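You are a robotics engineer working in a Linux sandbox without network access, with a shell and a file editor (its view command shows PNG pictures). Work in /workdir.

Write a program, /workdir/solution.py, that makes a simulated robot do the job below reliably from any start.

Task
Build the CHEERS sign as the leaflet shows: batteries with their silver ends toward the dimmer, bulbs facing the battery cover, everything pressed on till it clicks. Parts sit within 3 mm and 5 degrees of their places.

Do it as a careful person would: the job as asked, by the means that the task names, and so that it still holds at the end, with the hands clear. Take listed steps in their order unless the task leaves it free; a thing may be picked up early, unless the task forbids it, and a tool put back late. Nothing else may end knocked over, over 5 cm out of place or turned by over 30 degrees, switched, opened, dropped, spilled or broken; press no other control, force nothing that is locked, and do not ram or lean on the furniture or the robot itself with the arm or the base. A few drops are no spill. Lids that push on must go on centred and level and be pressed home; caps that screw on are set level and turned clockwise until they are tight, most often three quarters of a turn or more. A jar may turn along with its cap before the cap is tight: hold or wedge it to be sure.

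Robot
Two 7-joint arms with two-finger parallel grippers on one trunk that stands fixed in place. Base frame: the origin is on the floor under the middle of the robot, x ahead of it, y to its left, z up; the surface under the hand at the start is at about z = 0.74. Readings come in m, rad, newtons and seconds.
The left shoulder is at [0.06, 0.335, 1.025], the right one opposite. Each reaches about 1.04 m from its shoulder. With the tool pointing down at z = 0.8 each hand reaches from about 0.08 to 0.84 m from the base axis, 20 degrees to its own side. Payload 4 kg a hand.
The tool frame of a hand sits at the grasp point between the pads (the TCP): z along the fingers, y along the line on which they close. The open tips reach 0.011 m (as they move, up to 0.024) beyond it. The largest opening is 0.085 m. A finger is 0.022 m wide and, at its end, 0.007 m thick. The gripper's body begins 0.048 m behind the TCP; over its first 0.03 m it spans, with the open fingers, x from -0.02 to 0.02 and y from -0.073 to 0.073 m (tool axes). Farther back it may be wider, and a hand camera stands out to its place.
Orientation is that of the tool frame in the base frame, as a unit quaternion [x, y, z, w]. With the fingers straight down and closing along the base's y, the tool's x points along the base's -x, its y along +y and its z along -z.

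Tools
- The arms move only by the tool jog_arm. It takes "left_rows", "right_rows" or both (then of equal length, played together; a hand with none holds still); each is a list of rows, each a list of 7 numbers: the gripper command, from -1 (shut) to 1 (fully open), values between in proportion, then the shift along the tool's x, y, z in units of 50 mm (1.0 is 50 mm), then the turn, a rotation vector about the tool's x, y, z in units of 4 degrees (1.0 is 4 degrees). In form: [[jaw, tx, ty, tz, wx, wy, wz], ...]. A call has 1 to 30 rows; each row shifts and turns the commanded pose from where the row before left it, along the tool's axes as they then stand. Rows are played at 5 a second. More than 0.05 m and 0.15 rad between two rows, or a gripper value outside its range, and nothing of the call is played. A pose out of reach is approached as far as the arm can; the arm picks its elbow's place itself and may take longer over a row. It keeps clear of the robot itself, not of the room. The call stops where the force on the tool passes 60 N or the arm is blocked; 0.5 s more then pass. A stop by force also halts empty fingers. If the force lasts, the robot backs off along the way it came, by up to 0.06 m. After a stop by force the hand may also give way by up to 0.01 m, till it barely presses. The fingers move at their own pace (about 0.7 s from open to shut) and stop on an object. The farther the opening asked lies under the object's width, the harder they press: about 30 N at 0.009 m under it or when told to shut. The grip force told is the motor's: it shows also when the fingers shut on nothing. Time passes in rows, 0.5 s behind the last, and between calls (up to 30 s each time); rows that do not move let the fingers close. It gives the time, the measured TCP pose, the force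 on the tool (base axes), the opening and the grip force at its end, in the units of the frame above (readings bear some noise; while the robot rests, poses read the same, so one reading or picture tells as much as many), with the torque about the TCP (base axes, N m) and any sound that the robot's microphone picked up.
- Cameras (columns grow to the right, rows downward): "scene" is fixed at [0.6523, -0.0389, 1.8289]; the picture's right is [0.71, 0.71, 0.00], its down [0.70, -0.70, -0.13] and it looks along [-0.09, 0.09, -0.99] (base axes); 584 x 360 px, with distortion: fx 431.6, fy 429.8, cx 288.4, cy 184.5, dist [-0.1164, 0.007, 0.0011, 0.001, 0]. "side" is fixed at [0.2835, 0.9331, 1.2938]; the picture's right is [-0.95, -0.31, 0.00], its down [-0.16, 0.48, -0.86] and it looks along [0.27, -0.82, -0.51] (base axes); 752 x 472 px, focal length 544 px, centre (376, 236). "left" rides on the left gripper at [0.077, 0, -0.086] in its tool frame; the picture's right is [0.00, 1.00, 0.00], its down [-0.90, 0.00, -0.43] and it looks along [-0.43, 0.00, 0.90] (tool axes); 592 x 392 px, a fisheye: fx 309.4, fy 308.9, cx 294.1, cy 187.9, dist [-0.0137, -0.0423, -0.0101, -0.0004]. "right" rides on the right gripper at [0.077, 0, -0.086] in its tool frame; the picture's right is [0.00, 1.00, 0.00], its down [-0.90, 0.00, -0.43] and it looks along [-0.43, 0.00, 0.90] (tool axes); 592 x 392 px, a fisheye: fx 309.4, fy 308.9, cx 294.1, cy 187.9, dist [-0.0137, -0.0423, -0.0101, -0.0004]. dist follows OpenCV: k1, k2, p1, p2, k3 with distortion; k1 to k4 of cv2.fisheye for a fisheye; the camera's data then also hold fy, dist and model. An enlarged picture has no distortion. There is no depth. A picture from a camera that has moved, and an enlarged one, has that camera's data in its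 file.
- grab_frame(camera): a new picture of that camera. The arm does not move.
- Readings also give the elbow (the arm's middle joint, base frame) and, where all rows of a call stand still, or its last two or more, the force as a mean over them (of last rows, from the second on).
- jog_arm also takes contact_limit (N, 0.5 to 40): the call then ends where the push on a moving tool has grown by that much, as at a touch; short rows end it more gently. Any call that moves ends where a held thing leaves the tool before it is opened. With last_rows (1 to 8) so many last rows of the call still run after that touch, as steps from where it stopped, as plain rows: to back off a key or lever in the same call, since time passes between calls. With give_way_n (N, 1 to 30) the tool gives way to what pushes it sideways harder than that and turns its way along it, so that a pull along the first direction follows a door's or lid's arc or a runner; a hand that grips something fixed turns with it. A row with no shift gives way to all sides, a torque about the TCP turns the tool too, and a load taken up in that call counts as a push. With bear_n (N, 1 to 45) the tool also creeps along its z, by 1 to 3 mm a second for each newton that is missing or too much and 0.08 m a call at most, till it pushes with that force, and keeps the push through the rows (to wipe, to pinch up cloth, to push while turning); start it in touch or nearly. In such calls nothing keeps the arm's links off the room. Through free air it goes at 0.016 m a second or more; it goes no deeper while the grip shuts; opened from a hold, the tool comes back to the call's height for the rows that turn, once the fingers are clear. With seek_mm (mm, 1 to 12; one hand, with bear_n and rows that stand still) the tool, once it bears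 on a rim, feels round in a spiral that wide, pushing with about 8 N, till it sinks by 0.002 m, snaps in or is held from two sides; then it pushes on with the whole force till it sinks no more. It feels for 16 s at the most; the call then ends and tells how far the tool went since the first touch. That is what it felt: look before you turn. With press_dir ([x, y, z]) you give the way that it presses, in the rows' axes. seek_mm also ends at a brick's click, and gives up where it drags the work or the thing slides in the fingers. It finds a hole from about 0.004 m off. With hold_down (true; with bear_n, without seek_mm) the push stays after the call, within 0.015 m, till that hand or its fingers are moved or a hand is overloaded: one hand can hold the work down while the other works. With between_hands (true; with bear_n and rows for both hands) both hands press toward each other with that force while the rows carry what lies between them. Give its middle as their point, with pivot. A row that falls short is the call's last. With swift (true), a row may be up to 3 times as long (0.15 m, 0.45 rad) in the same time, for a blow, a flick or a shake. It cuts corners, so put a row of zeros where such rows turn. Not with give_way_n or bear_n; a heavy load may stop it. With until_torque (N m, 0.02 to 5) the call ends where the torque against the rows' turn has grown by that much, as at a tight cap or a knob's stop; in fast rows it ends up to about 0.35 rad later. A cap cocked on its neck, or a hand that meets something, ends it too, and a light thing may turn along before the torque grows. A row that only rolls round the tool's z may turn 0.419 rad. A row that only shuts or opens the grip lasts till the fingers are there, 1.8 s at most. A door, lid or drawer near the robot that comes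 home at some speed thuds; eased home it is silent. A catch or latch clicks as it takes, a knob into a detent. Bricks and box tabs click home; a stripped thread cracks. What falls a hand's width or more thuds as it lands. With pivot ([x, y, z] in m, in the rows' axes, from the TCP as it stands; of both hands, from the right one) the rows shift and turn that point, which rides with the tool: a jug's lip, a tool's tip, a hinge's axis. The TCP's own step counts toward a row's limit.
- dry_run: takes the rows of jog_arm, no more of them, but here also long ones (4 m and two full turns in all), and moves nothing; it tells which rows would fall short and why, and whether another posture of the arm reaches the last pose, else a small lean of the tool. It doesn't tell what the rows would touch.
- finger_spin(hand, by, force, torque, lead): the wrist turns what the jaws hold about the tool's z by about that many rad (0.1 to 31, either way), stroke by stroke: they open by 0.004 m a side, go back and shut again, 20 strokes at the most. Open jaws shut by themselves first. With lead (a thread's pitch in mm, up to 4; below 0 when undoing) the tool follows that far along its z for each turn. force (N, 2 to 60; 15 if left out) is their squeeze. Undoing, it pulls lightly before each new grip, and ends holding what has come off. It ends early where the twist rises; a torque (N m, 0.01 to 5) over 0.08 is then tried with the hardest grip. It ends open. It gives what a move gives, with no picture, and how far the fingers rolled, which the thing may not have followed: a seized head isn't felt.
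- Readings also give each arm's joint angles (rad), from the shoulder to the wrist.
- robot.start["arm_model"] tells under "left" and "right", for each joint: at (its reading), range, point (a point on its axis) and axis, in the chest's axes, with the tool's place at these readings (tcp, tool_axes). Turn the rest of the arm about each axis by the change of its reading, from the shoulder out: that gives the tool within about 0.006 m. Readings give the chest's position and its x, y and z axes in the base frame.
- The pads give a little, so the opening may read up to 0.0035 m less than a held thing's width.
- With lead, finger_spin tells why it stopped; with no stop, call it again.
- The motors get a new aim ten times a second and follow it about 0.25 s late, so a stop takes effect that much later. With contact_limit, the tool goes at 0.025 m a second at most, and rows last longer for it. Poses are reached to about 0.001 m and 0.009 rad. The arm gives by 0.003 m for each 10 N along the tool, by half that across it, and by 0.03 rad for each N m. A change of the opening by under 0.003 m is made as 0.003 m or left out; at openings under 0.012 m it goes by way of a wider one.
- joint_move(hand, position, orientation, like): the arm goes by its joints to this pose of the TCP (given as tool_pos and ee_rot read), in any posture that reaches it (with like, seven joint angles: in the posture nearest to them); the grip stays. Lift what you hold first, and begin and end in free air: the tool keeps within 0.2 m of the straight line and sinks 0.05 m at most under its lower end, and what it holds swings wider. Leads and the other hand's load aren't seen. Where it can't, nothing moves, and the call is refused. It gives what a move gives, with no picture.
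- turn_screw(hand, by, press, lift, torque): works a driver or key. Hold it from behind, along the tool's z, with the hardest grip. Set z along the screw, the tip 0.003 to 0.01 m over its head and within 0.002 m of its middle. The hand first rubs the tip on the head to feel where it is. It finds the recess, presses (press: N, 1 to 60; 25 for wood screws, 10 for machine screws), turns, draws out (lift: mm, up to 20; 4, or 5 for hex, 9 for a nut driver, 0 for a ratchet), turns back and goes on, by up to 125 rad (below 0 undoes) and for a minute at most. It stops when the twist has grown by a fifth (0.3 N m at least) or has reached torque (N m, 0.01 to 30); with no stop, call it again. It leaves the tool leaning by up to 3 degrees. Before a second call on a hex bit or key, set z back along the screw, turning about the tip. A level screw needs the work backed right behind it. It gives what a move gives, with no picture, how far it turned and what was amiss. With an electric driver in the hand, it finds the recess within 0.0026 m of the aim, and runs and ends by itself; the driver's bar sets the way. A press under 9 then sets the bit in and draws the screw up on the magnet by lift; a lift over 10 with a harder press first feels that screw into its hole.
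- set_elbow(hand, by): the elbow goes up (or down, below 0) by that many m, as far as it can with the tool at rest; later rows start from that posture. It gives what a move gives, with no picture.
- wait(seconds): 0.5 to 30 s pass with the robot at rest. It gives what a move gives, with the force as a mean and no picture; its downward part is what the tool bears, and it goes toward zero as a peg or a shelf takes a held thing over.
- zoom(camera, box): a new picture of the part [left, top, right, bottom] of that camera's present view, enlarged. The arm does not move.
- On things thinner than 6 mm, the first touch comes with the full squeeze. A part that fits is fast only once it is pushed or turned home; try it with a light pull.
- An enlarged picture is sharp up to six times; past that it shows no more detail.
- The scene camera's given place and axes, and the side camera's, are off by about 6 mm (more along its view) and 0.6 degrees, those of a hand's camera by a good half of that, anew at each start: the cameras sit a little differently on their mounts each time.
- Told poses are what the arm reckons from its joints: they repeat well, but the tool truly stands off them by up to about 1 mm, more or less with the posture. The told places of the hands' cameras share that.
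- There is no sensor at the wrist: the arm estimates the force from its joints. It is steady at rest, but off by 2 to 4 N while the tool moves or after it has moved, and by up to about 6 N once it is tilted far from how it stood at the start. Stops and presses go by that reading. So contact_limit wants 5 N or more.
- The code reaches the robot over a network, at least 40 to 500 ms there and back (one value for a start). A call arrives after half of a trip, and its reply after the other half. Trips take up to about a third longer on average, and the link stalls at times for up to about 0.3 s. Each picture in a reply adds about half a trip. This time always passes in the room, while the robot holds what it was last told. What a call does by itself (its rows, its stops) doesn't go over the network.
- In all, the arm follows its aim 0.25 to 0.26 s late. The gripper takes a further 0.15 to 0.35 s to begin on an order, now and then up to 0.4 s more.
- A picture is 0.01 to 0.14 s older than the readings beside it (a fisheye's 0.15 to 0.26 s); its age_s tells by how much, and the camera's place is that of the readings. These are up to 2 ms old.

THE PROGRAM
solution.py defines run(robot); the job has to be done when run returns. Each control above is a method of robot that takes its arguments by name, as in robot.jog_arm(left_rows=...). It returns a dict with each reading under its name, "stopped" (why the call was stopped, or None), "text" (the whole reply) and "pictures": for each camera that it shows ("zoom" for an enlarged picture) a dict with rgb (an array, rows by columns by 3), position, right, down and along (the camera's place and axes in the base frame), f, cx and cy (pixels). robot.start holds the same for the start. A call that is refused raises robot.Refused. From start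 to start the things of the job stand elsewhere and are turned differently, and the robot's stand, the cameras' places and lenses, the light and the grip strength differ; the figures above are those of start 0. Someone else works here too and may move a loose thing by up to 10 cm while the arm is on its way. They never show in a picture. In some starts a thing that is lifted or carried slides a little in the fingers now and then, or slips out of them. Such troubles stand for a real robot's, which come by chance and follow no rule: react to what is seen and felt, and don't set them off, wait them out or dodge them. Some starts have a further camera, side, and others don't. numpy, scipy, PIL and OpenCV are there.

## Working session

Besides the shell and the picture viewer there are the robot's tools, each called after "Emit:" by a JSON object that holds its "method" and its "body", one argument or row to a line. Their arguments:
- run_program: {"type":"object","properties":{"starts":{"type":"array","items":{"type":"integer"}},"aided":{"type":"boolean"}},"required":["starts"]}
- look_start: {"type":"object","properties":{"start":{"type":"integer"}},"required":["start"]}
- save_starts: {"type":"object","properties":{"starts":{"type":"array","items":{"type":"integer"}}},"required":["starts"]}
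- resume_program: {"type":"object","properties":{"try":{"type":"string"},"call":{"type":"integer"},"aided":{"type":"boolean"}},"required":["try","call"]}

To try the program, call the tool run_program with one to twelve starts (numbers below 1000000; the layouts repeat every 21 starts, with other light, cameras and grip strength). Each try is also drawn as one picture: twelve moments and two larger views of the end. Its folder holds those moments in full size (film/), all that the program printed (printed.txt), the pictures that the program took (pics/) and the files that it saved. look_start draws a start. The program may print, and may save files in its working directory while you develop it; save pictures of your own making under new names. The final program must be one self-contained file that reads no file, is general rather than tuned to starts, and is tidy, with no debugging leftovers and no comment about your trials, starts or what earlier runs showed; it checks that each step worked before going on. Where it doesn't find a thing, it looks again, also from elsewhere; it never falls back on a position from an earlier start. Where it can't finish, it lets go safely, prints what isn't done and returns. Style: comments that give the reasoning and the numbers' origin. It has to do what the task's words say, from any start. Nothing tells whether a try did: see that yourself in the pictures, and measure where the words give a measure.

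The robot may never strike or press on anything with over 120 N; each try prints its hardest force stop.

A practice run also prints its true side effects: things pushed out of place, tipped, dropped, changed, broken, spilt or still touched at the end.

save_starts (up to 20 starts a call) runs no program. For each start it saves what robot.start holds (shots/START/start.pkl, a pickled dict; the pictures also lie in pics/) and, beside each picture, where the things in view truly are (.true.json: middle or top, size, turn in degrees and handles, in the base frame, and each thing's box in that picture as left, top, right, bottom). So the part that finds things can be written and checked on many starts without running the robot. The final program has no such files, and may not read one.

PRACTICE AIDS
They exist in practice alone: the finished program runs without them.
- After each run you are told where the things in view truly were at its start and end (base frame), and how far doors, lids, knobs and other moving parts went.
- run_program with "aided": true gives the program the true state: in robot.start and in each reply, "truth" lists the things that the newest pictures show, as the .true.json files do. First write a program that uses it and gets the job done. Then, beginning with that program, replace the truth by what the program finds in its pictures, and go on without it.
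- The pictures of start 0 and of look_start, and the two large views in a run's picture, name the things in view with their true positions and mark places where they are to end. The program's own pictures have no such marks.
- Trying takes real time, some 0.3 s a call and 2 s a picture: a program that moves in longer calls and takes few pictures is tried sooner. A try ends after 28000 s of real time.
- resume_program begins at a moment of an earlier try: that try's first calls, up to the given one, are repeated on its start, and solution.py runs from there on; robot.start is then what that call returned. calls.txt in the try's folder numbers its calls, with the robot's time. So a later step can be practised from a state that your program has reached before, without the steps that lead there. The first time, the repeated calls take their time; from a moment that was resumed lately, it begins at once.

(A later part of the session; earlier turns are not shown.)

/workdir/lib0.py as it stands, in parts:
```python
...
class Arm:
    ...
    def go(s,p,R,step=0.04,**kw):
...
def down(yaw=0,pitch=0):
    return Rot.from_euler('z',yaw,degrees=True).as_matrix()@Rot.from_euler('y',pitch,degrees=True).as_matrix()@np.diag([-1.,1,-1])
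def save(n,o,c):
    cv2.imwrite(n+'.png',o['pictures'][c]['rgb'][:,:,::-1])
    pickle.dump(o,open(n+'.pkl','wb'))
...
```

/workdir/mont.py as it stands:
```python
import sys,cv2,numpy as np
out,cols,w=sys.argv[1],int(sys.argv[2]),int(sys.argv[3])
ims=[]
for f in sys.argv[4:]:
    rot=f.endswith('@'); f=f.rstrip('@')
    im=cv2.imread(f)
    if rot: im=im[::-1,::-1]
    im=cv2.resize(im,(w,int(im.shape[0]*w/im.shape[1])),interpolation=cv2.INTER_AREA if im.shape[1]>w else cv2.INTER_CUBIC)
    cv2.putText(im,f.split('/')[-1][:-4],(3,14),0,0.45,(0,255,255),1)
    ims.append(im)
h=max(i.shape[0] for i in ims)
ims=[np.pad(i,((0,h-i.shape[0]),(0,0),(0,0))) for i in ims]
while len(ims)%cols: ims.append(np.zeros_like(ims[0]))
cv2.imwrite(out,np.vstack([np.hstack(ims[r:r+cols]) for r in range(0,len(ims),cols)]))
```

View /workdir/v/a.png

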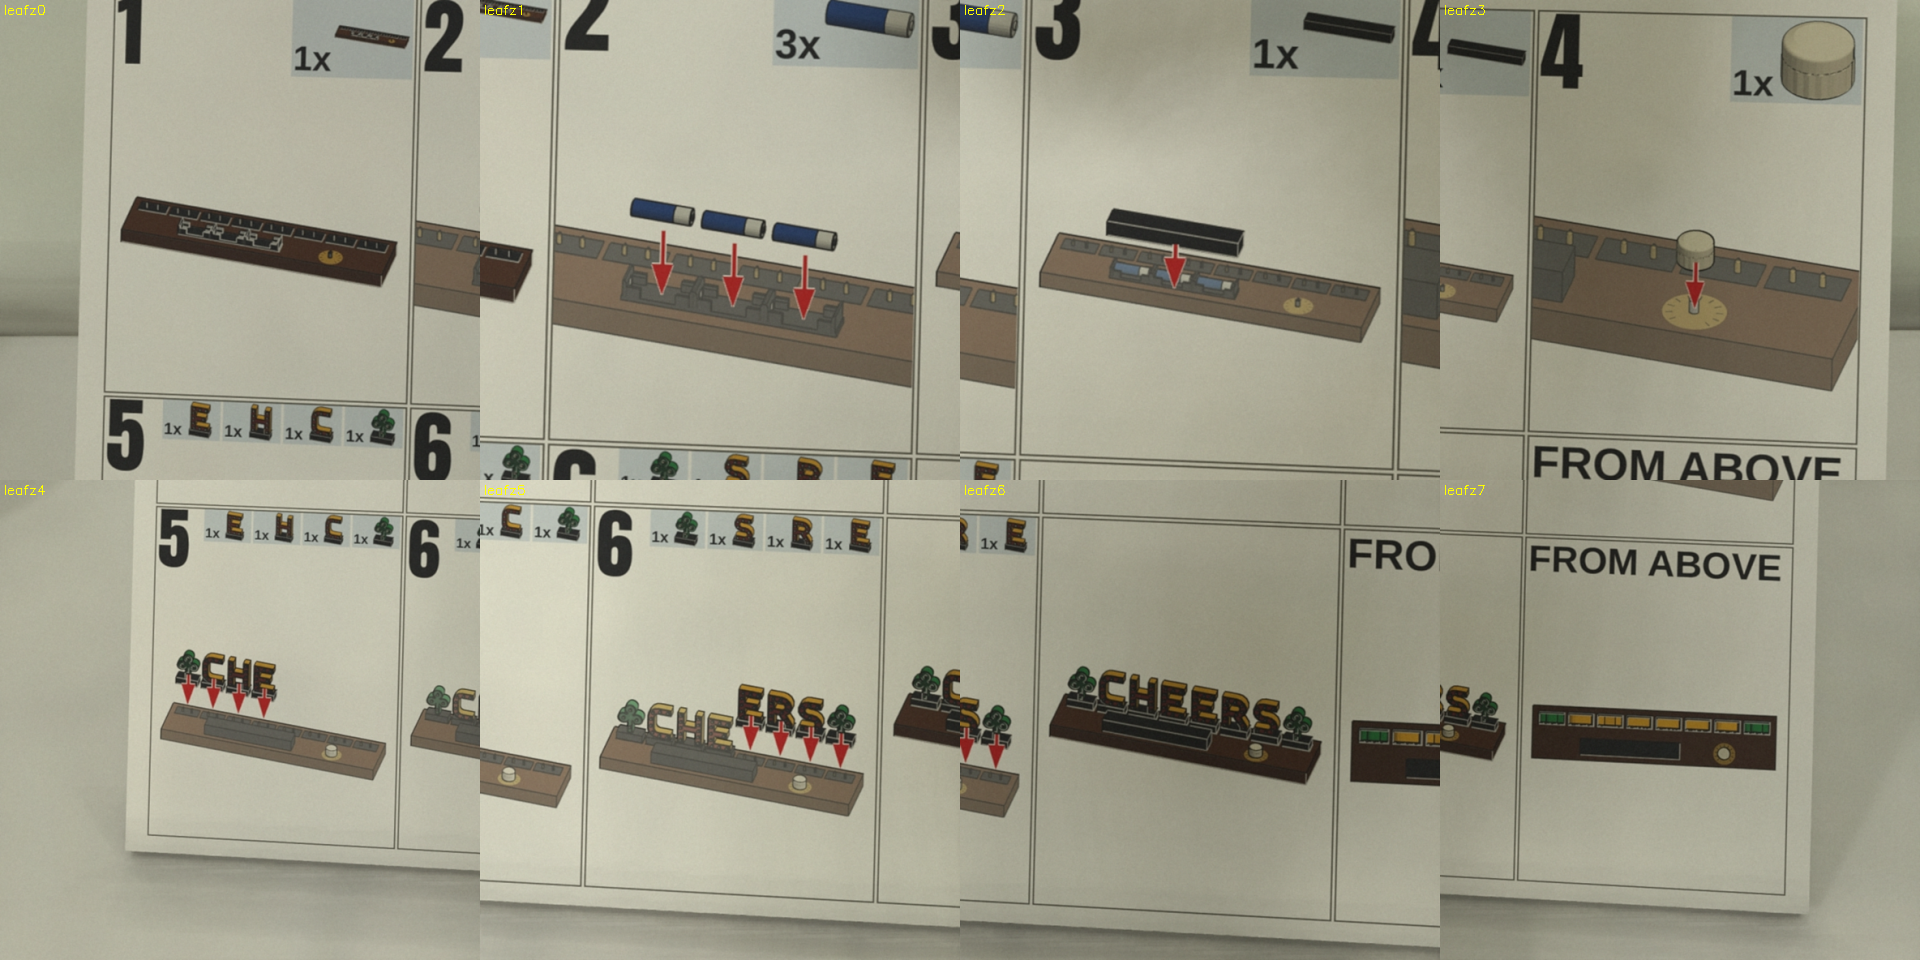

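View /workdir/v/b.png

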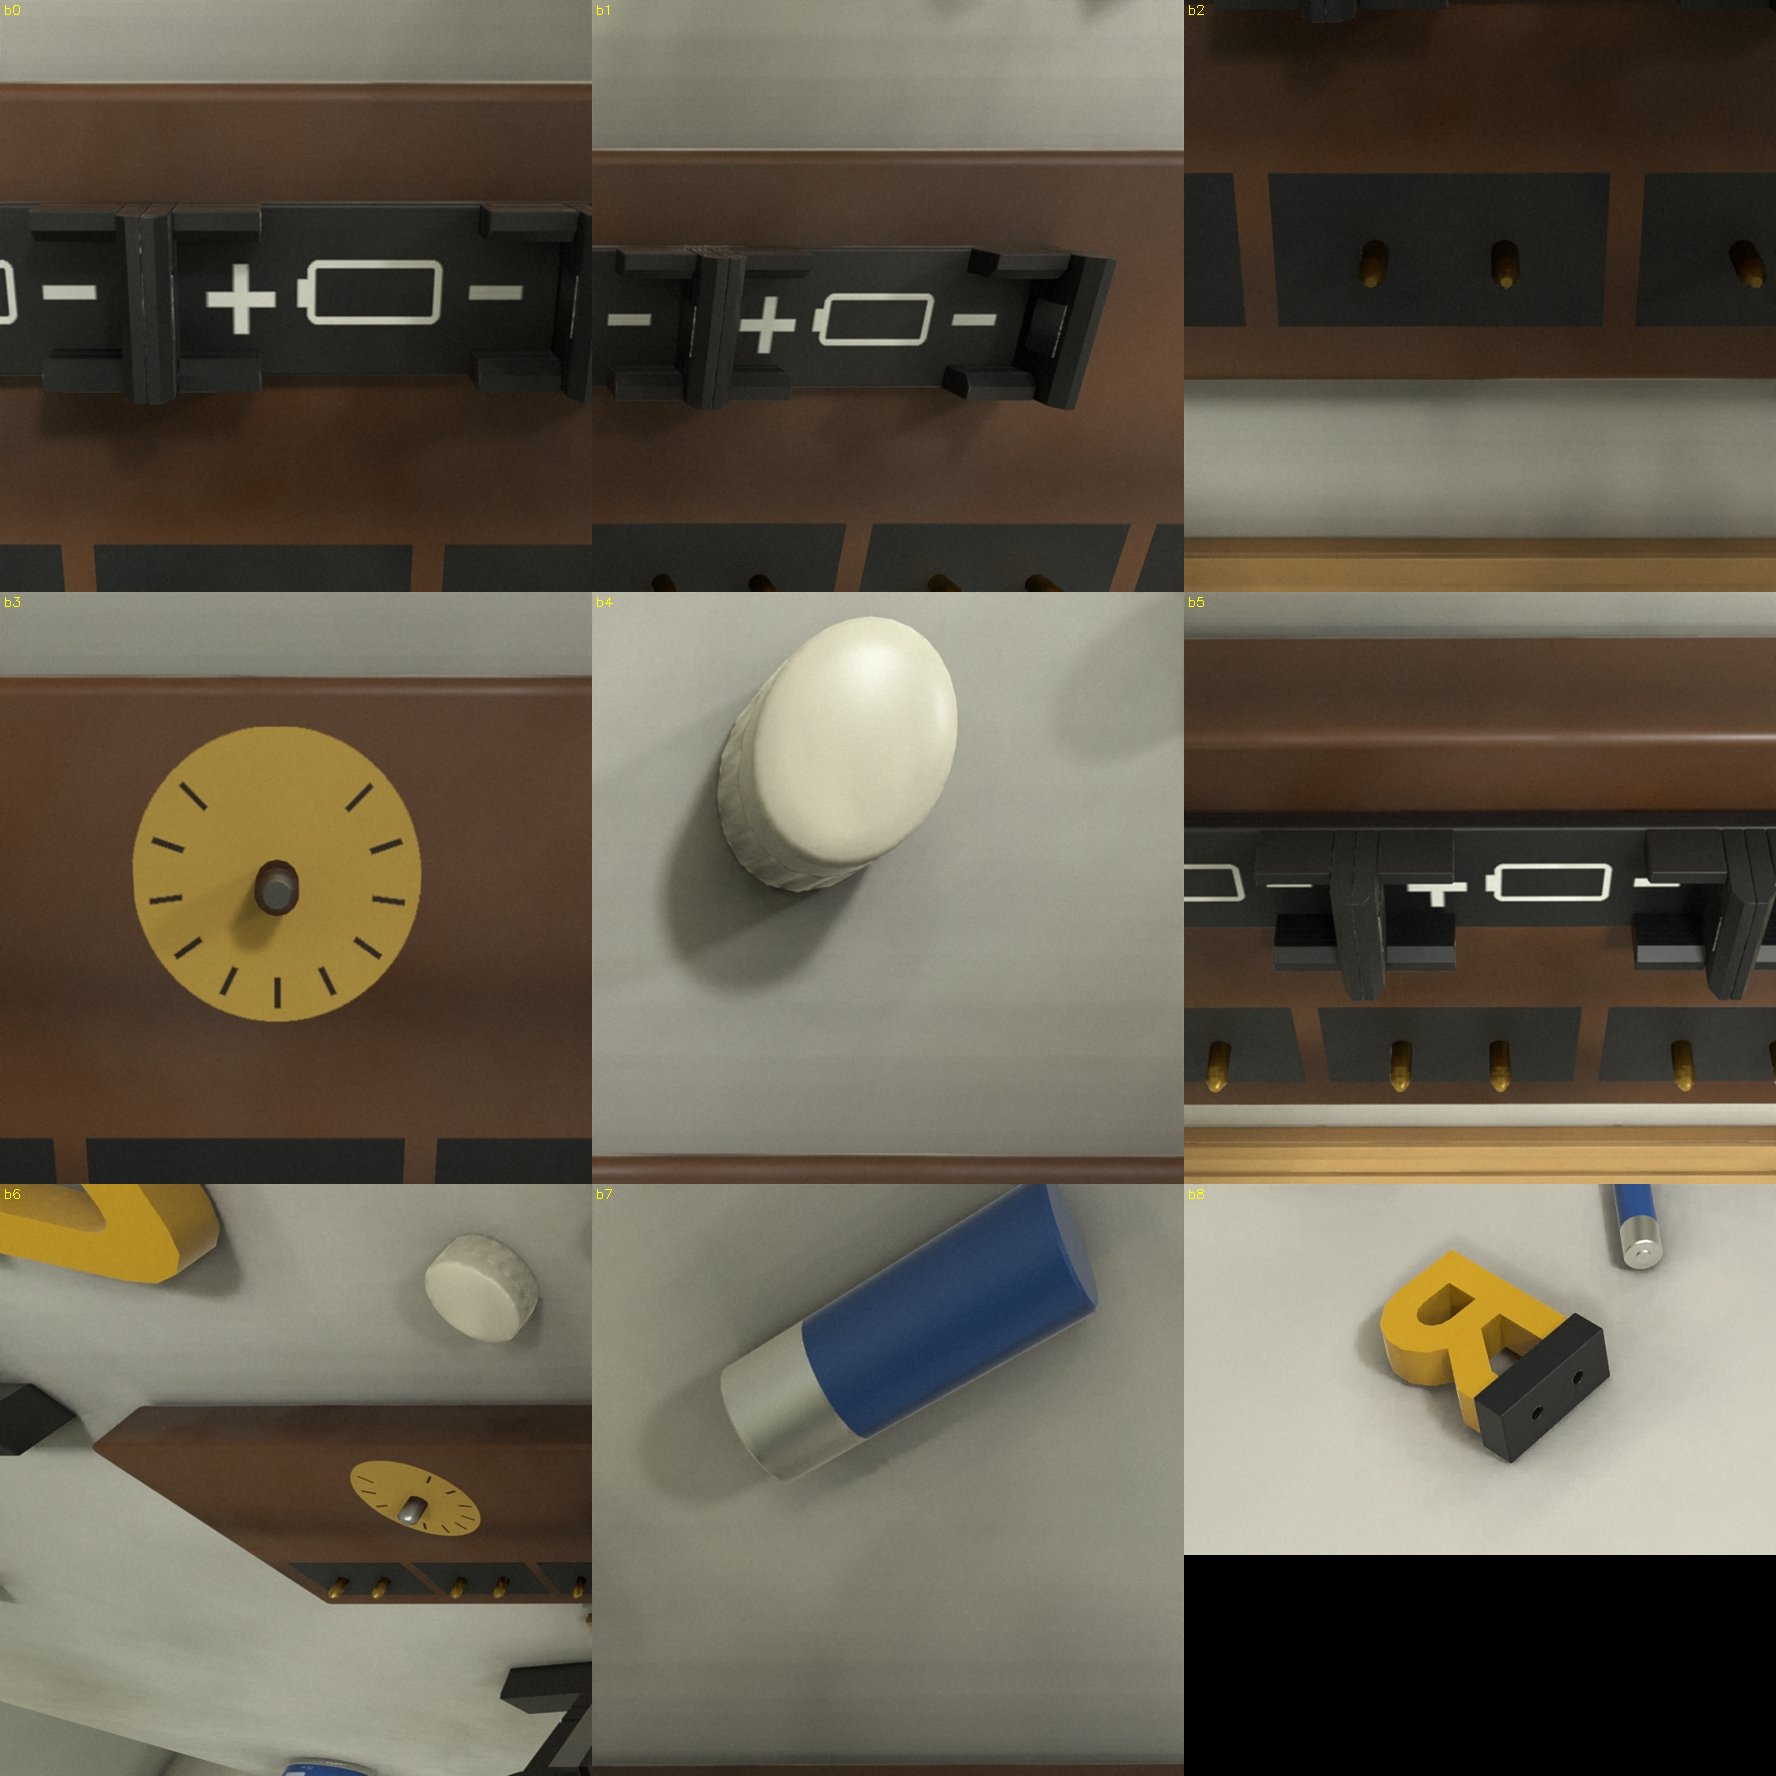

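```bash
cd /workdir; cat > truth.py <<'EOF'
import json,glob,numpy as np
def things(i):
    out=[]
    for f in sorted(glob.glob(f'shots/{i}/pics/*.true.json')):
        for t in json.load(open(f))['things']:
            if not any(t['name']==o['name'] and t['centre']==o['centre'] for o in out): out.append(t)
    return out
EOF
python3 -c "
from truth import *
import collections
allp=collections.defaultdict(list)
for i in range(20):
    T=things(i)
    print(i,len(T),[ (t['name'],t['centre'],t['yaw']) for t in T if t['name'] in('sign base','cell rest','leaflet')])
    for t in T:
        allp[t['name']].append(t['centre'])
        exp={'battery':(0,.747),'battery cover':(0,.751),'dimmer knob':(0,.749)}.get(t['name'],(92,.751) if 'letter' in t['name'] or 'sham' in t['name'] else None)
        if exp and (t['tilt']!=exp[0] or abs(t['centre'][2]-exp[1])>0.0005): print('     odd',t['name'],t['centre'],t['yaw'],t['tilt'],t['foot_top_z'])
for k,v in allp.items(): print(k,np.min(v,0),np.max(v,0))
"

```

```text
0 15 [('sign base', [0.555, 0.15, 0.762], -90.0), ('cell rest', [0.665, 0.15, 0.743], -90.0)]
1 16 [('sign base', [0.555, 0.1, 0.762], -90.0), ('cell rest', [0.665, 0.1, 0.743], -90.0), ('leaflet', [0.941, 0.105, 0.873], -91.0)]
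2 15 [('sign base', [0.555, 0.15, 0.762], -90.0), ('cell rest', [0.665, 0.15, 0.743], -90.0)]
3 15 [('sign base', [0.555, 0.1, 0.762], -90.0), ('cell rest', [0.665, 0.1, 0.743], -90.0)]
     odd battery [0.45, 0.087, 0.747] 97.0 15 [0.738, 0.756]
4 15 [('sign base', [0.605, 0.15, 0.762], -90.0), ('cell rest', [0.724, 0.159, 0.743], -93.0)]
     odd battery [0.678, 0.197, 0.747] 145.0 90 [0.74, 0.754]
5 13 []
     odd battery [0.75, 0.18, 0.754] 4.0 0 [0.746, 0.761]
6 15 [('sign base', [0.555, 0.15, 0.762], -90.0), ('cell rest', [0.665, 0.15, 0.743], -90.0)]
7 15 [('sign base', [0.605, 0.1, 0.762], -90.0), ('cell rest', [0.709, 0.128, 0.743], -96.0)]
     odd battery [0.7, 0.123, 0.754] 6.0 0 [0.746, 0.761]
8 15 [('sign base', [0.555, 0.25, 0.762], -90.0), ('cell rest', [0.678, 0.181, 0.743], -91.0)]
     odd battery [0.685, 0.288, 0.754] -153.0 0 [0.746, 0.761]
9 15 [('sign base', [0.555, 0.25, 0.762], -90.0), ('cell rest', [0.665, 0.25, 0.743], -90.0)]
10 15 [('sign base', [0.605, 0.15, 0.762], -90.0), ('cell rest', [0.715, 0.15, 0.743], -90.0)]
11 16 [('sign base', [0.555, 0.25, 0.762], -90.0), ('cell rest', [0.665, 0.25, 0.743], -90.0), ('leaflet', [0.9, 0.264, 0.873], -81.0)]
12 15 [('sign base', [0.605, 0.1, 0.762], -90.0), ('cell rest', [0.715, 0.1, 0.743], -90.0)]
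13 15 [('sign base', [0.555, 0.2, 0.762], -90.0), ('cell rest', [0.665, 0.2, 0.743], -90.0)]
14 15 [('sign base', [0.605, 0.25, 0.762], -90.0), ('cell rest', [0.715, 0.309, 0.743], -85.0)]
     odd battery [0.708, 0.467, 0.747] 25.0 135 [0.737, 0.757]
15 15 [('sign base', [0.555, 0.1, 0.762], -90.0), ('cell rest', [0.665, 0.1, 0.743], -90.0)]
16 15 [('sign base', [0.605, 0.15, 0.762], -90.0), ('cell rest', [0.715, 0.15, 0.743], -90.0)]
17 15 [('sign base', [0.555, 0.25, 0.762], -90.0), ('cell rest', [0.665, 0.25, 0.743], -90.0)]
18 14 [('sign base', [0.605, 0.05, 0.762], -90.0)]
19 14 [('sign base', [0.605, 0.1, 0.762], -90.0)]
battery [ 0.341 -0.354  0.747] [0.822 0.577 0.754]
battery cover [0.709 0.032 0.751] [0.824 0.308 0.751]
dimmer knob [ 0.325 -0.263  0.749] [0.828 0.332 0.749]
shamrock [ 0.345 -0.418  0.751] [0.844 0.179 0.751]
c letter [ 0.369 -0.347  0.751] [0.798 0.018 0.751]
h letter [0.456 0.166 0.751] [0.83  0.614 0.751]
e letter [ 0.385 -0.389  0.751] [0.775 0.728 0.751]
r letter [0.41  0.258 0.751] [0.742 0.609 0.751]
s letter [0.381 0.25  0.751] [0.763 0.716 0.751]
sign base [0.555 0.05  0.762] [0.605 0.25  0.762]
cell rest [0.665 0.1   0.743] [0.724 0.309 0.743]
leaflet [0.9   0.105 0.873] [0.941 0.264 0.873]
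```

```bash
cd /workdir; python3 -c "
from truth import *
import cv2
S=520
ims=[]
for i in range(20):
    im=np.full((330,600,3),255,np.uint8)
    def px(x,y): return (int((0.68-y)*S),int((0.95-x)*S))
    for t in things(i):
        c=np.array(t['centre'][:2]);a=np.radians(t['yaw']);sx,sy,sz=t['size']
        if 'letter' in t['name'] or 'sham' in t['name']: sy=sz
        u=np.array([np.cos(a),np.sin(a)]);v=np.array([-u[1],u[0]])
        P=[px(*(c+u*sx/2*p+v*sy/2*q)) for p,q in[(1,1),(1,-1),(-1,-1),(-1,1)]]
        col={'b':(255,0,0),'s':(0,160,0)}.get(t['name'][0],(0,0,0)) if 'letter' not in t['name'] else (0,140,255)
        cv2.polylines(im,[np.array(P)],True,col,1)
        if 'letter' in t['name'] or 'sham' in t['name']:
            cv2.putText(im,t['name'][0].upper() if 'letter' in t['name'] else '*',(px(*c)[0]-5,px(*c)[1]+5),0,0.45,(0,0,0),1)
            cv2.line(im,P[0],P[3],(0,0,0),3)
    cv2.putText(im,str(i),(5,20),0,0.7,(0,0,255),2); cv2.rectangle(im,(0,0),(599,329),(0,0,0))
    ims.append(im)
ims.append(ims[0]*0)
cv2.imwrite('v/a.png',np.vstack([np.hstack(ims[r*3:r*3+3]) for r in range(7)]))
"

```

```text
(no output)
```

View /workdir/v/a.png

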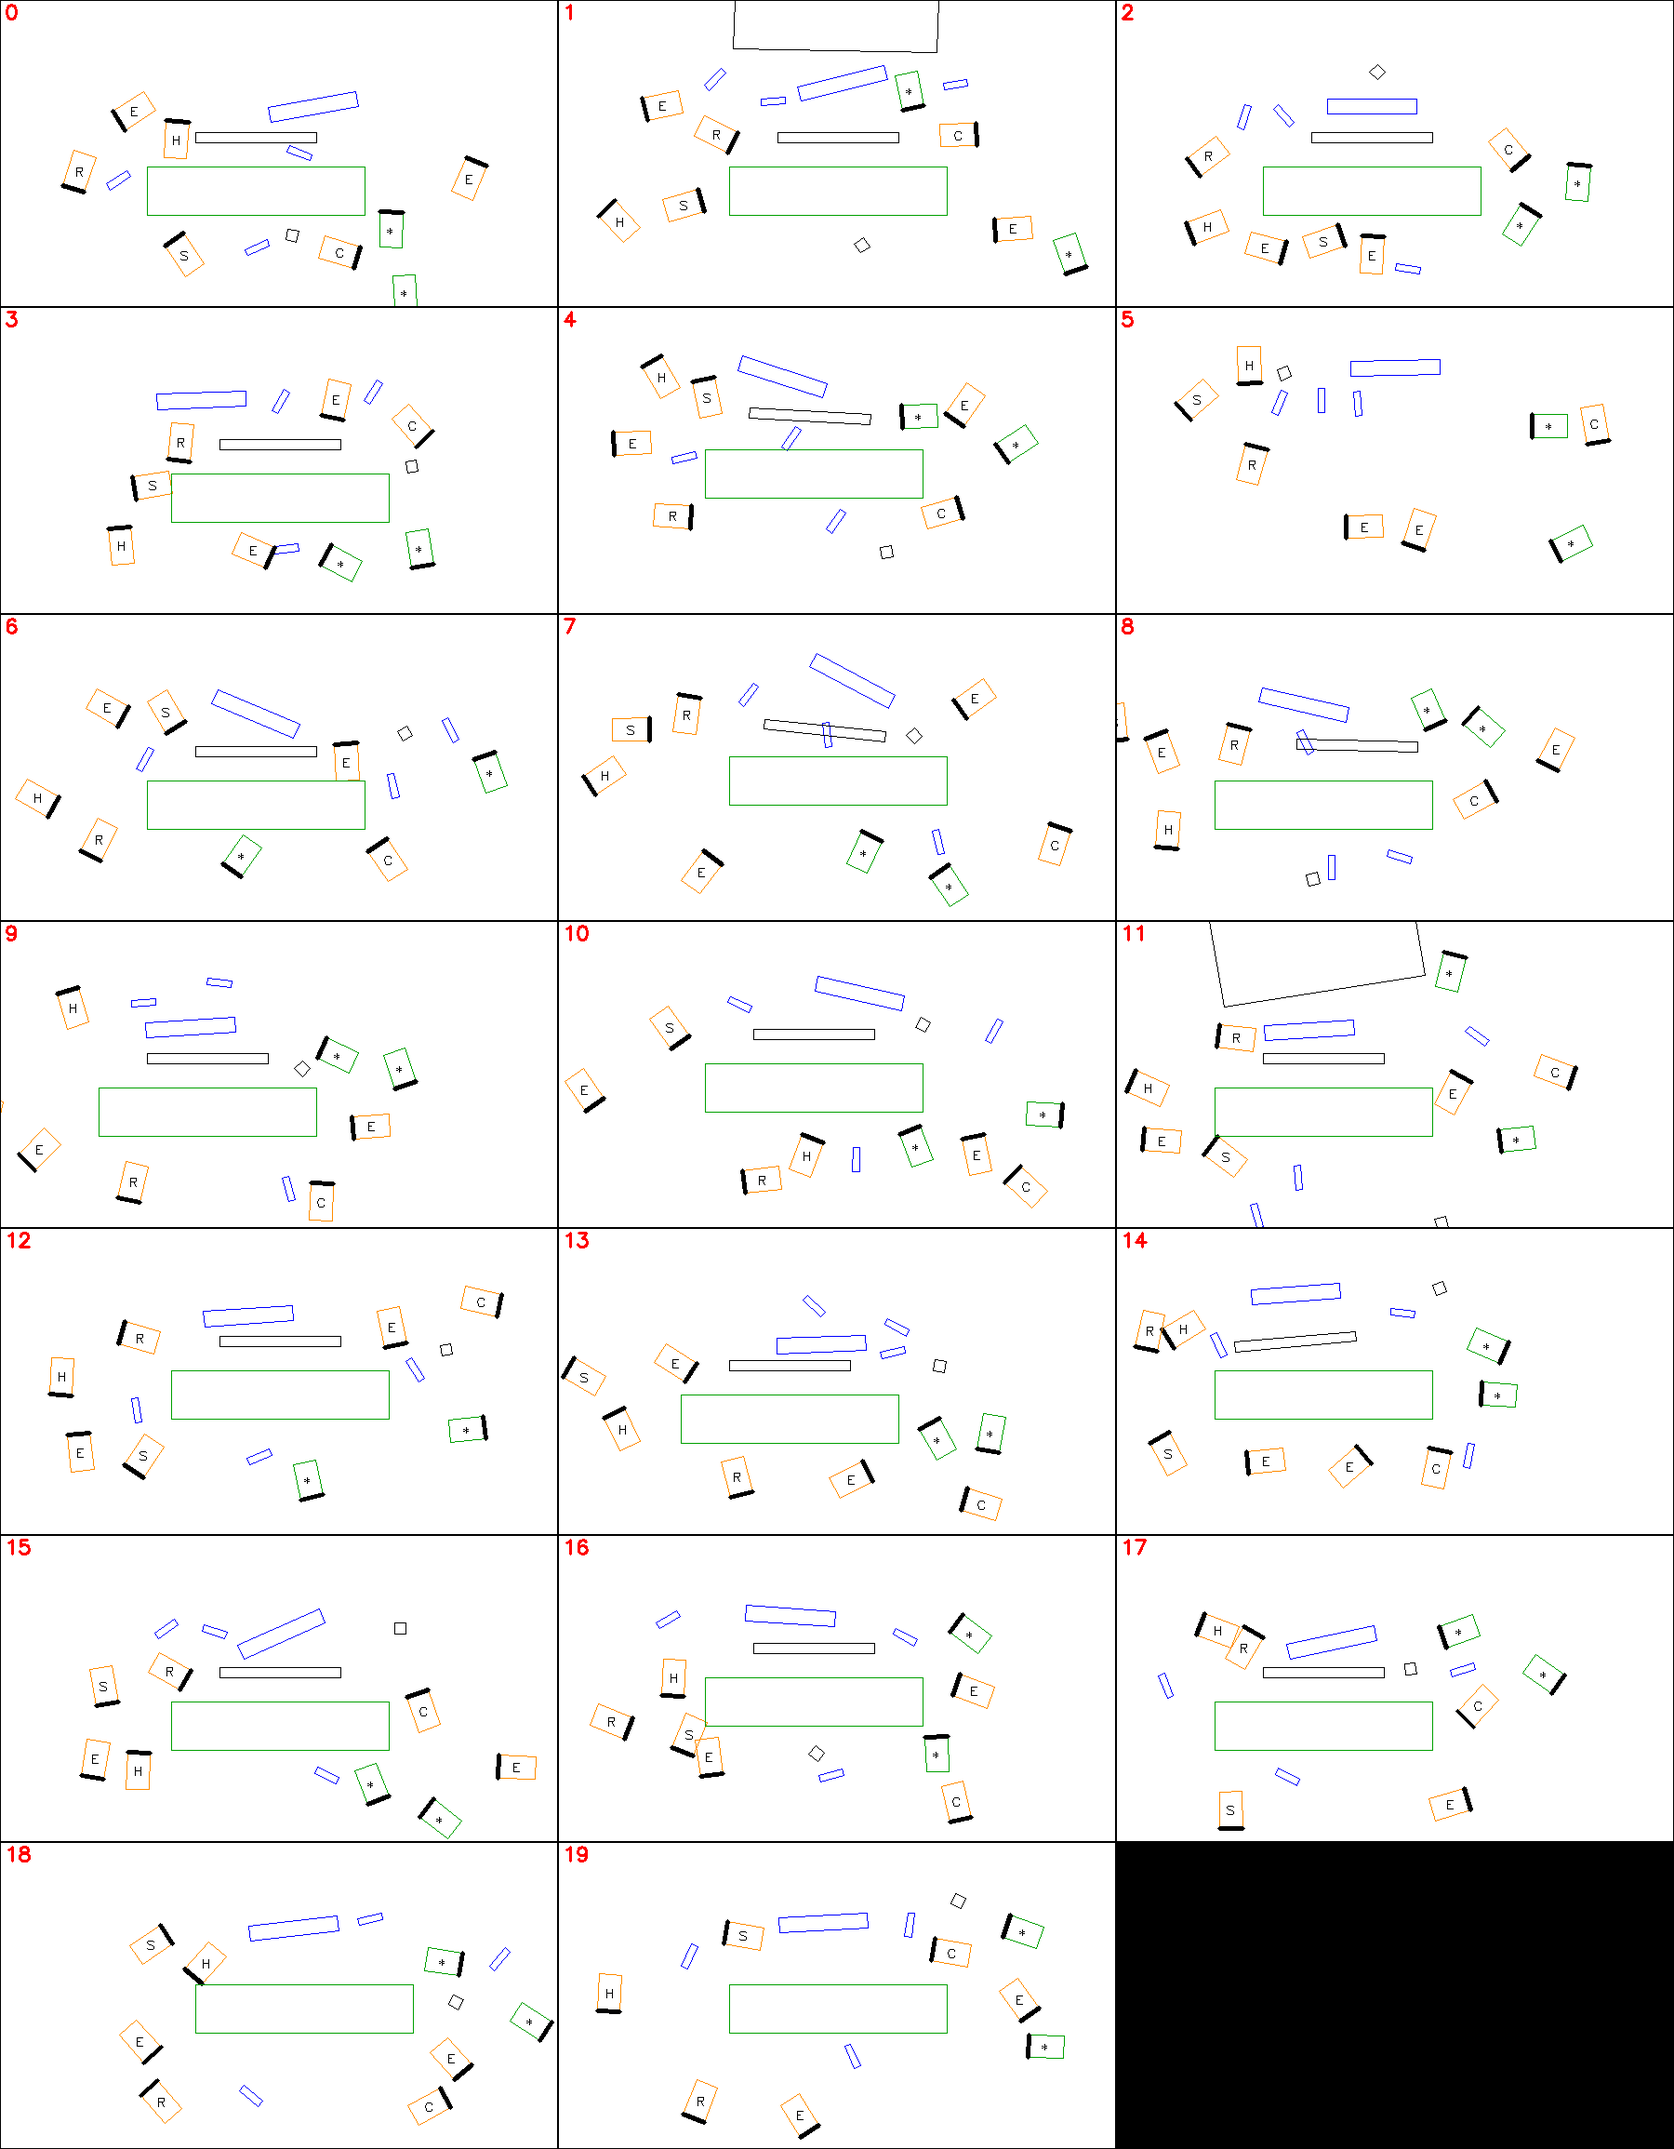

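```bash
cd /workdir; cat lib0.py > solution.py; cat >> solution.py <<'EOF'
def aim(A,P,yaw,pitch,dist,roll=0):
    R=Rot.from_euler('z',yaw,degrees=True).as_matrix()@Rot.from_euler('x',roll,degrees=True).as_matrix()@down(0,pitch)
    ax=R@np.array([-0.43,0,0.903])
    p=np.array(P)-dist*ax-R@np.array([0.077,0,-0.086])
    o=A.go(p,R)
    print('   q',o[A.side+'_joint angles'])
    return o
def zc(robot,A,half,name,cy=188):
    o=robot.zoom(camera=A.side,box=[294-half,cy-half,294+half,cy+half]); save(name,o,'zoom')
def run(robot):
    st=robot.start
    L=Arm(robot,'left',st); Rr=Arm(robot,'right',st)
    Rr.go([0.4,-0.45,1.0],down())
    k=0
    for (y,yaw,pitch,d) in [(0.02,0,25,0.2),(0.12,0,25,0.2),(0.22,0,25,0.2),(0.31,0,25,0.2),(0.31,0,-15,0.2),(0.2,0,-15,0.2),(0.03,0,-15,0.2),
         (0.03,90,0,0.2),(0.15,90,0,0.2),(0.3,90,0,0.2),(0.3,180,0,0.2),(0.15,180,0,0.2),(0.03,180,0,0.2),(0.03,270,0,0.2),(0.15,270,0,0.2),(0.3,270,0,0.2)]:
        aim(L,[0.555,y,0.77],yaw,pitch,d); zc(robot,L,125,f'base{k:02d}',170); k+=1
    L.go([0.5,0.3,0.95],down(135)); L.go([0.5,0.3,0.95],down(0))
    for n,P in [('H',[0.661,0.315]),('E',[0.721,0.402]),('R',[0.596,0.516]),('S',[0.423,0.298]),('C',[0.428,-0.022]),('K',[0.475,-0.129])]:
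        for j,(yaw,pitch) in enumerate([(0,25 if P[0]<0.65 else 5),(0,-20),(90,-15)]):
            aim(L,P+[0.755],yaw,pitch,0.22); zc(robot,L,80,f'{n}{j}')
    L.go([0.5,0.2,1.0],down(0))
    Rr.go([0.5,-0.15,1.08],down(90,-64))
    for j,jaw in enumerate([1,0.3,-0.4,-1]):
        L.jaw=jaw; L.go(L.p,L.R); o=L.go(L.p,L.R); 
        zc(robot,Rr,130,f'gs{j}',150)
        save(f'own{j}',robot.grab_frame(camera='left'),'left')
    L.go(L.p,down(90))
    for j,jaw in enumerate([1,0.3,-0.4,-1]):
        L.jaw=jaw; L.go(L.p,L.R); o=L.go(L.p,L.R)
        zc(robot,Rr,130,f'gf{j}',150)
EOF
```

```text
(no output)
```

Emit:
{"method": "run_program", "body": {
  "starts": [0],
  "aided": true
}}

```text
start 0: the program ran to its end; ended at 148 s after 102 calls; force stops 0; side effects: none; picture: runs/004_start0/film.png
truly, at the start (base frame, m): battery middle [0.633, 0.06, 0.747], turned -111.0 degrees; battery middle [0.577, 0.435, 0.747], turned 123.0 degrees; battery middle [0.438, 0.148, 0.747], turned -66.0 degrees; battery cover middle [0.729, 0.032, 0.751], turned 100.0 degrees; dimmer knob middle [0.463, 0.076, 0.749], turned 169.0 degrees; shamrock middle [0.475, -0.129, 0.751], turned -91.0 degrees; c letter middle [0.428, -0.022, 0.751], turned 163.0 degrees; h letter middle [0.661, 0.315, 0.751], turned -93.0 degrees; e letter middle [0.721, 0.402, 0.751], turned 33.0 degrees; e letter middle [0.58, -0.291, 0.751], turned -113.0 degrees; r letter middle [0.596, 0.516, 0.751], turned 72.0 degrees; s letter middle [0.423, 0.298, 0.751], turned -56.0 degrees; shamrock middle [0.345, -0.157, 0.751], turned 93.0 degrees; sign base middle [0.555, 0.15, 0.762], turned -90.0 degrees; cell rest middle [0.665, 0.15, 0.743], turned -90.0 degrees
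truly, at the end (base frame, m): battery middle [0.633, 0.06, 0.747], turned -111.0 degrees; battery middle [0.577, 0.435, 0.747], turned 123.0 degrees; battery middle [0.438, 0.148, 0.747], turned -66.0 degrees; battery cover middle [0.729, 0.032, 0.751], turned 100.0 degrees; dimmer knob middle [0.463, 0.076, 0.749], turned 169.0 degrees; shamrock middle [0.475, -0.129, 0.751], turned -91.0 degrees; c letter middle [0.428, -0.022, 0.751], turned 163.0 degrees; h letter middle [0.661, 0.315, 0.751], turned -93.0 degrees; e letter middle [0.721, 0.402, 0.751], turned 33.0 degrees; e letter middle [0.58, -0.291, 0.751], turned -113.0 degrees; r letter middle [0.596, 0.516, 0.751], turned 72.0 degrees; s letter middle [0.423, 0.298, 0.751], turned -56.0 degrees; shamrock middle [0.345, -0.157, 0.751], turned 93.0 degrees; cell rest middle [0.665, 0.15, 0.743], turned -90.0 degrees; sign base middle [0.555, 0.15, 0.762], turned -90.0 degrees; leaflet middle [0.921, 0.21, 0.873], turned -93.0 degrees
.5] 0.0851
   q [0.586, 1.3, -1.161, 0.771, 1.194, 1.772, 0.185]
go [ 0.50666116 -0.129       0.86454272] err [ 46.2  -4.6 -31. ] [  3.58 -12.31 -32.84] None [1.1, 3.6, 1.4] 0.0851
   q [0.686, 1.431, -1.319, 0.042, 1.166, 1.861, 1.808]
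go [ 0.41992942 -0.129       0.85484622] err [ 61.8 -45.9 -52.7] [-20.76 -12.24 -25.9 ] None [-0.8, 0.0, 1.0] 0.0851
   q [0.895, 1.377, -0.998, 0.695, 1.485, 1.752, 1.131]
go [ 0.475      -0.17515885  0.85926599] err [ 25.5  -0.4 -52.9] [ 14.97 -18.69  29.66] None [-1.5, 0.3, 1.9] 0.0851
   q [1.08, 1.525, -0.927, 0.038, 1.473, 1.869, 1.121]
go [0.5 0.2 1. ] err [ 175.5 -139.7   54.8] [-18.86  -8.27  29.23] None [-1.3, 1.2, 0.1] 0.0851
go [ 0.5  -0.15  1.08] err [ -66.1 -193.6  -50.2] [33.37 33.42 51.45] stopped in row 7 (right hand): the arm was blocked (upper arm on something outside); the commanded pose is now the measured one [1.9, 4.4, 1.5] 0.0851
go [0.5 0.2 1. ] err [ 174.8 -140.3   54.7] [-18.86  -8.27  29.23] None [0.5, 2.4, 1.9] 0.0851
go [0.5 0.2 1. ] err [ 174.8 -140.3   54.7] [-18.86  -8.27  29.23] None [0.5, 2.4, 1.9] 0.0851
go [0.5 0.2 1. ] err [ 174.8 -140.3   54.7] [-18.86  -8.27  29.23] None [0.3, 2.4, 1.9] 0.0553
go [0.5 0.2 1. ] err [ 174.8 -140.3   54.7] [-18.86  -8.27  29.23] None [0.3, 2.5, 1.8] 0.0553
go [0.5 0.2 1. ] err [ 174.8 -140.3   54.7] [-18.86  -8.27  29.23] None [0.5, 2.4, 1.8] 0.0252
go [0.5 0.2 1. ] err [ 174.8 -140.3   54.7] [-18.86  -8.27  29.23] None [0.4, 2.4, 2.0] 0.0252
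go [0.5 0.2 1. ] err [ 174.8 -140.3   54.7] [-18.86  -8.27  29.23] None [0.4, 2.4, 1.9] 0.0
go [0.5 0.2 1. ] err [ 174.8 -140.3   54.7] [-18.86  -8.27  29.23] None [0.4, 2.6, 1.9] 0.0
go [0.5 0.2 1. ] err [ 175.2 -140.4   54.2] [  7.98 -18.85  29.22] None [0.0, 4.2, 2.9] 0.0
go [0.5 0.2 1. ] err [ 175.2 -140.4   54.2] [  7.99 -18.86  29.16] None [0.2, 4.2, 2.9] 0.0851
go [0.5 0.2 1. ] err [ 175.2 -140.4   54.2] [  7.99 -18.86  29.16] None [0.1, 4.2, 2.9] 0.0851
go [0.5 0.2 1. ] err [ 175.2 -140.4   54.2] [  7.99 -18.86  29.16] None [0.0, 4.2, 2.9] 0.0553
go [0.5 0.2 1. ] err [ 175.2 -140.4   54.2] [  7.99 -18.86  29.16] None [0.0, 4.2, 2.9] 0.0553
go [0.5 0.2 1. ] err [ 175.2 -140.4   54.2] [  7.99 -18.86  29.16] None [-0.1, 4.3, 2.9] 0.0252
go [0.5 0.2 1. ] err [ 175.2 -140.4   54.2] [  7.99 -18.86  29.16] None [0.0, 4.2, 2.8] 0.0252
go [0.5 0.2 1. ] err [ 175.2 -140.4   54.2] [  7.99 -18.86  29.16] None [0.0, 4.2, 2.9] 0.0
go [0.5 0.2 1. ] err [ 175.2 -140.4   54.2] [  7.99 -18.86  29.16] None [0.1, 4.3, 2.8] 0.0
```

```bash
cd /workdir; head -70 runs/004_start0/printed.txt | cut -c1-200;  python3 mont.py v/b.png 4 450 runs/004_start0/base??.png
```

```text
go [ 0.4  -0.45  1.  ] err [-0.4 -0.3 -0.3] [0. 0. 0.] None [0.5, 0.7, 0.6] 0.0851
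go [0.58682292 0.02       0.85954028] err [-1.   0.2  0.3] [ 0.   -0.04  0.  ] None [2.1, 2.3, -0.2] 0.0851
   q [0.424, 1.396, -0.576, 0.072, 0.353, 2.068, 2.611]
go [0.58682292 0.12       0.85954028] err [-1.5  0.5  0.8] [ 0.11 -0.04  0.02] None [0.5, 1.4, -0.1] 0.0851
   q [0.157, 1.187, -0.595, 0.632, 0.344, 1.799, 2.634]
go [0.58682292 0.22       0.85954028] err [-1.4  0.1  0.8] [ 0.11 -0.04  0.02] None [-0.3, 2.8, 0.9] 0.0851
   q [-0.024, 1.117, -0.592, 0.81, 0.372, 1.731, 2.745]
go [0.58682292 0.31       0.85954028] err [-1.4  0.4  1. ] [ 0.11 -0.04  0.02] None [2.4, 2.3, 1.3] 0.0851
   q [-0.171, 1.091, -0.579, 0.867, 0.41, 1.719, 2.871]
go [0.52182239 0.31       0.85904721] err [-1.1  0.6  0.3] [ 0.21 -0.29 -0.14] None [0.3, 1.1, 0.8] 0.0851
   q [-0.475, 0.574, -0.731, 1.998, 0.812, 0.562, 2.349]
go [0.52182239 0.2        0.85904721] err [-1.3 -0.1  0.4] [ 0.24 -0.17  0.08] None [0.5, 0.9, 1.3] 0.0851
   q [-0.143, 0.593, -0.675, 1.93, 0.836, 0.634, 2.079]
go [0.52182239 0.03       0.85904721] err [-1.2  0.3  0.4] [ 0.13 -0.17  0.1 ] None [-1.4, 1.9, 0.7] 0.0851
   q [0.274, 0.728, -0.635, 1.648, 0.829, 0.838, 1.843]
go [0.555  0.021  0.8646] err [-1.7 -0.1  0.7] [ 0.08  0.08 -0.16] None [-0.7, 2.5, -1.1] 0.0851
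   q [0.367, 0.838, -0.384, 1.234, 0.312, 1.124, 0.801]
go [0.555  0.141  0.8646] err [-1.3  0.6  0.6] [ 0.08  0.24 -0.  ] None [-0.8, 1.1, 2.2] 0.0851
   q [0.129, 0.73, -0.4, 1.464, 0.311, 1.007, 0.965]
go [0.555  0.291  0.8646] err [-0.7  0.5  0.3] [ 0.08  0.24 -0.  ] None [0.3, 2.8, 0.0] 0.0851
   q [-0.183, 0.67, -0.415, 1.59, 0.311, 0.946, 1.236]
go [0.564  0.3    0.8646] err [-1.3  0.6  0.2] [-0.23  0.11 -0.11] None [0.2, 1.5, 1.1] 0.0851
   q [0.056, 0.639, 0.003, 1.574, -0.007, 0.927, -0.049]
go [0.564  0.15   0.8646] err [-1.1 -0.1  0.9] [-0.23  0.11 -0.  ] None [0.6, 1.4, 1.3] 0.0851
   q [0.344, 0.696, 0.007, 1.454, -0.009, 0.988, -0.335]
go [0.564  0.03   0.8646] err [-1.4 -0.3  0.7] [-0.23  0.23 -0.  ] None [-1.0, 0.9, 2.4] 0.0851
   q [0.543, 0.805, 0.014, 1.232, -0.014, 1.1, -0.527]
go [0.555  0.039  0.8646] err [-0.8  0.2  1. ] [-0.49 -0.16  0.16] None [0.0, 2.5, 2.2] 0.0851
   q [0.745, 0.794, 0.407, 1.306, -0.319, 1.096, -1.873]
go [0.555  0.159  0.8646] err [-1.   0.3  0.7] [-0.49 -0.16  0.16] None [1.2, 2.2, -0.4] 0.0851
   q [0.574, 0.691, 0.405, 1.518, -0.305, 0.986, -1.651]
go [0.555  0.309  0.8646] err [-1.2  0.6  0.4] [-0.32 -0.32  0.16] None [-0.4, 0.6, 0.5] 0.0851
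   q [0.291, 0.639, 0.405, 1.623, -0.302, 0.937, -1.347]
go [0.5  0.3  0.95] err [-1.7  0.3  1. ] [0.28 0.38 0.03] None [-1.7, 2.2, 0.2] 0.0851
go [0.5  0.3  0.95] err [-1.4  0.8  0.5] [ 0.34 -0.23  0.  ] None [-1.0, 3.1, -1.5] 0.0851
go [0.65328594 0.315      0.86876524] err [-1.2  0.3  1.4] [ 0.11 -0.19  0.  ] None [-0.4, 1.8, -0.3] 0.0851
   q [-0.236, 0.969, -0.628, 1.04, 0.501, 1.358, 2.827]
go [0.60592942 0.315      0.85484622] err [-1.  -0.2  1.9] [-0.04 -0.28 -0.23] None [0.4, 2.3, 0.1] 0.0851
   q [-0.452, 0.707, -0.747, 1.817, 0.969, 0.599, 2.281]
go [0.661      0.26884115 0.85926599] err [-1.7 -0.2  1.8] [ 0.16  0.05 -0.02] None [-0.8, 2.0, 1.9] 0.0851
   q [0.079, 0.923, -0.342, 1.091, 0.546, 1.283, 1.079]
go [0.71328594 0.402      0.86876524] err [-1.9  0.4  0.9] [ 0.   -0.07 -0.11] None [-0.7, 1.1, 1.2] 0.0851
   q [-0.283, 1.159, -0.728, 0.62, 0.648, 1.583, 3.025]
go [0.66592942 0.402      0.85484622] err [-1.3 -0.2  1.4] [ 0.02 -0.15  0.11] None [-1.4, 1.0, 0.8] 0.0851
   q [-0.668, 0.909, -0.953, 1.578, 1.042, 0.792, 2.51]
go [0.721      0.35584115 0.85926599] err [-1.7 -0.2  1.3] [0.42 0.13 0.11] None [-1.5, 3.6, 2.5] 0.0851
   q [-0.098, 1.072, -0.538, 0.826, 0.735, 1.414, 1.225]
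go [0.62766116 0.516      0.86454272] err [  3.4 -12.2   0.1] [ 0.41 -2.94 -6.6 ] None [1.6, 1.9, 2.8] 0.0851
   q [-0.398, 1.368, -1.321, 0.384, 1.274, 2.051, 3.051]
go [0.54092942 0.516      0.85484622] err [  4.2 -21.4  -4.5] [-4.16 -3.11 -5.09] None [1.1, 0.9, 0.2] 0.0851
   q [-1.157, 1.203, -1.536, 1.974, 1.6, 1.185, 2.157]
go [0.596      0.46984115 0.85926599] err [  8.7 -15.3  -3.7] [ 1.24 -2.27 -6.7 ] None [0.1, 3.5, 2.8] 0.0851
   q [-0.63, 1.152, -1.306, 1.426, 1.354, 1.574, 0.738]
go [0.45466116 0.298      0.86454272] err [ 27.6 -29.1 -17.5] [ 0.69 -3.16 -6.31] None [0.8, 2.3, 1.7] 0.0851
   q [-0.482, 1.325, -1.518, 1.436, 1.002, 1.765, 2.054]
go [0.36792942 0.298      0.85484622] err [ 28.9 -37.3 -22.1] [-3.91 -3.   -5.02] None [-0.2, -0.1, 0.4] 0.0851
   q [-0.494, 0.984, -1.482, 2.471, 1.613, 1.286, 1.03]
go [0.423      0.25184115 0.85926599] err [ 32.8 -32.3 -20.6] [ 1.1  -2.11 -6.52] None [0.4, 2.2, 1.3] 0.0851
   q [-0.208, 0.991, -1.213, 1.815, 1.114, 1.433, 0.058]
go [ 0.45966116 -0.022       0.86454272] err [ 61.  -26.7 -28. ] [ 0.72 -2.83 -6.42] None [0.1, 2.8, 2.3] 0.0851
   q [0.319, 1.422, -1.494, 0.635, 1.089, 1.854, 2.014]
go [ 0.37292942 -0.022       0.85484622] err [ 62.  -34.9 -31.7] [-4.25 -3.11 -4.96] None [-1.6, 0.8, 0.8] 0.0851
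   q [0.367, 1.166, -1.286, 1.679, 1.525, 1.492, 1.049]
go [ 0.428      -0.06815885  0.85926599] err [ 66.  -29.  -30.9] [ 1.19 -1.85 -6.45] None [-2.9, 0.2, 1.5] 0.0851
   q [0.586, 1.3, -1.161, 0.771, 1.194, 1.772, 0.185]
go [ 0.50666116 -0.129       0.86454272] err [ 46.2  -4.6 -31. ] [  3.58 -12.31 -32.84] None [1.1, 3.6, 1.4] 0.0851
   q [0.686, 1.431, -1.319, 0.042, 1.166, 1.861, 1.808]
go [ 0.41992942 -0.129       0.85484622] err [ 61.8 -45.9 -52.7] [-20.76 -12.24 -25.9 ] None [-0.8, 0.0, 1.0] 0.0851
   q [0.895, 1.377, -0.998, 0.695, 1.485, 1.752, 1.131]
go [ 0.475      -0.17515885  0.85926599] err [ 25.5  -0.4 -52.9] [ 14.97 -18.69  29.66] None [-1.5, 0.3, 1.9] 0.0851
```

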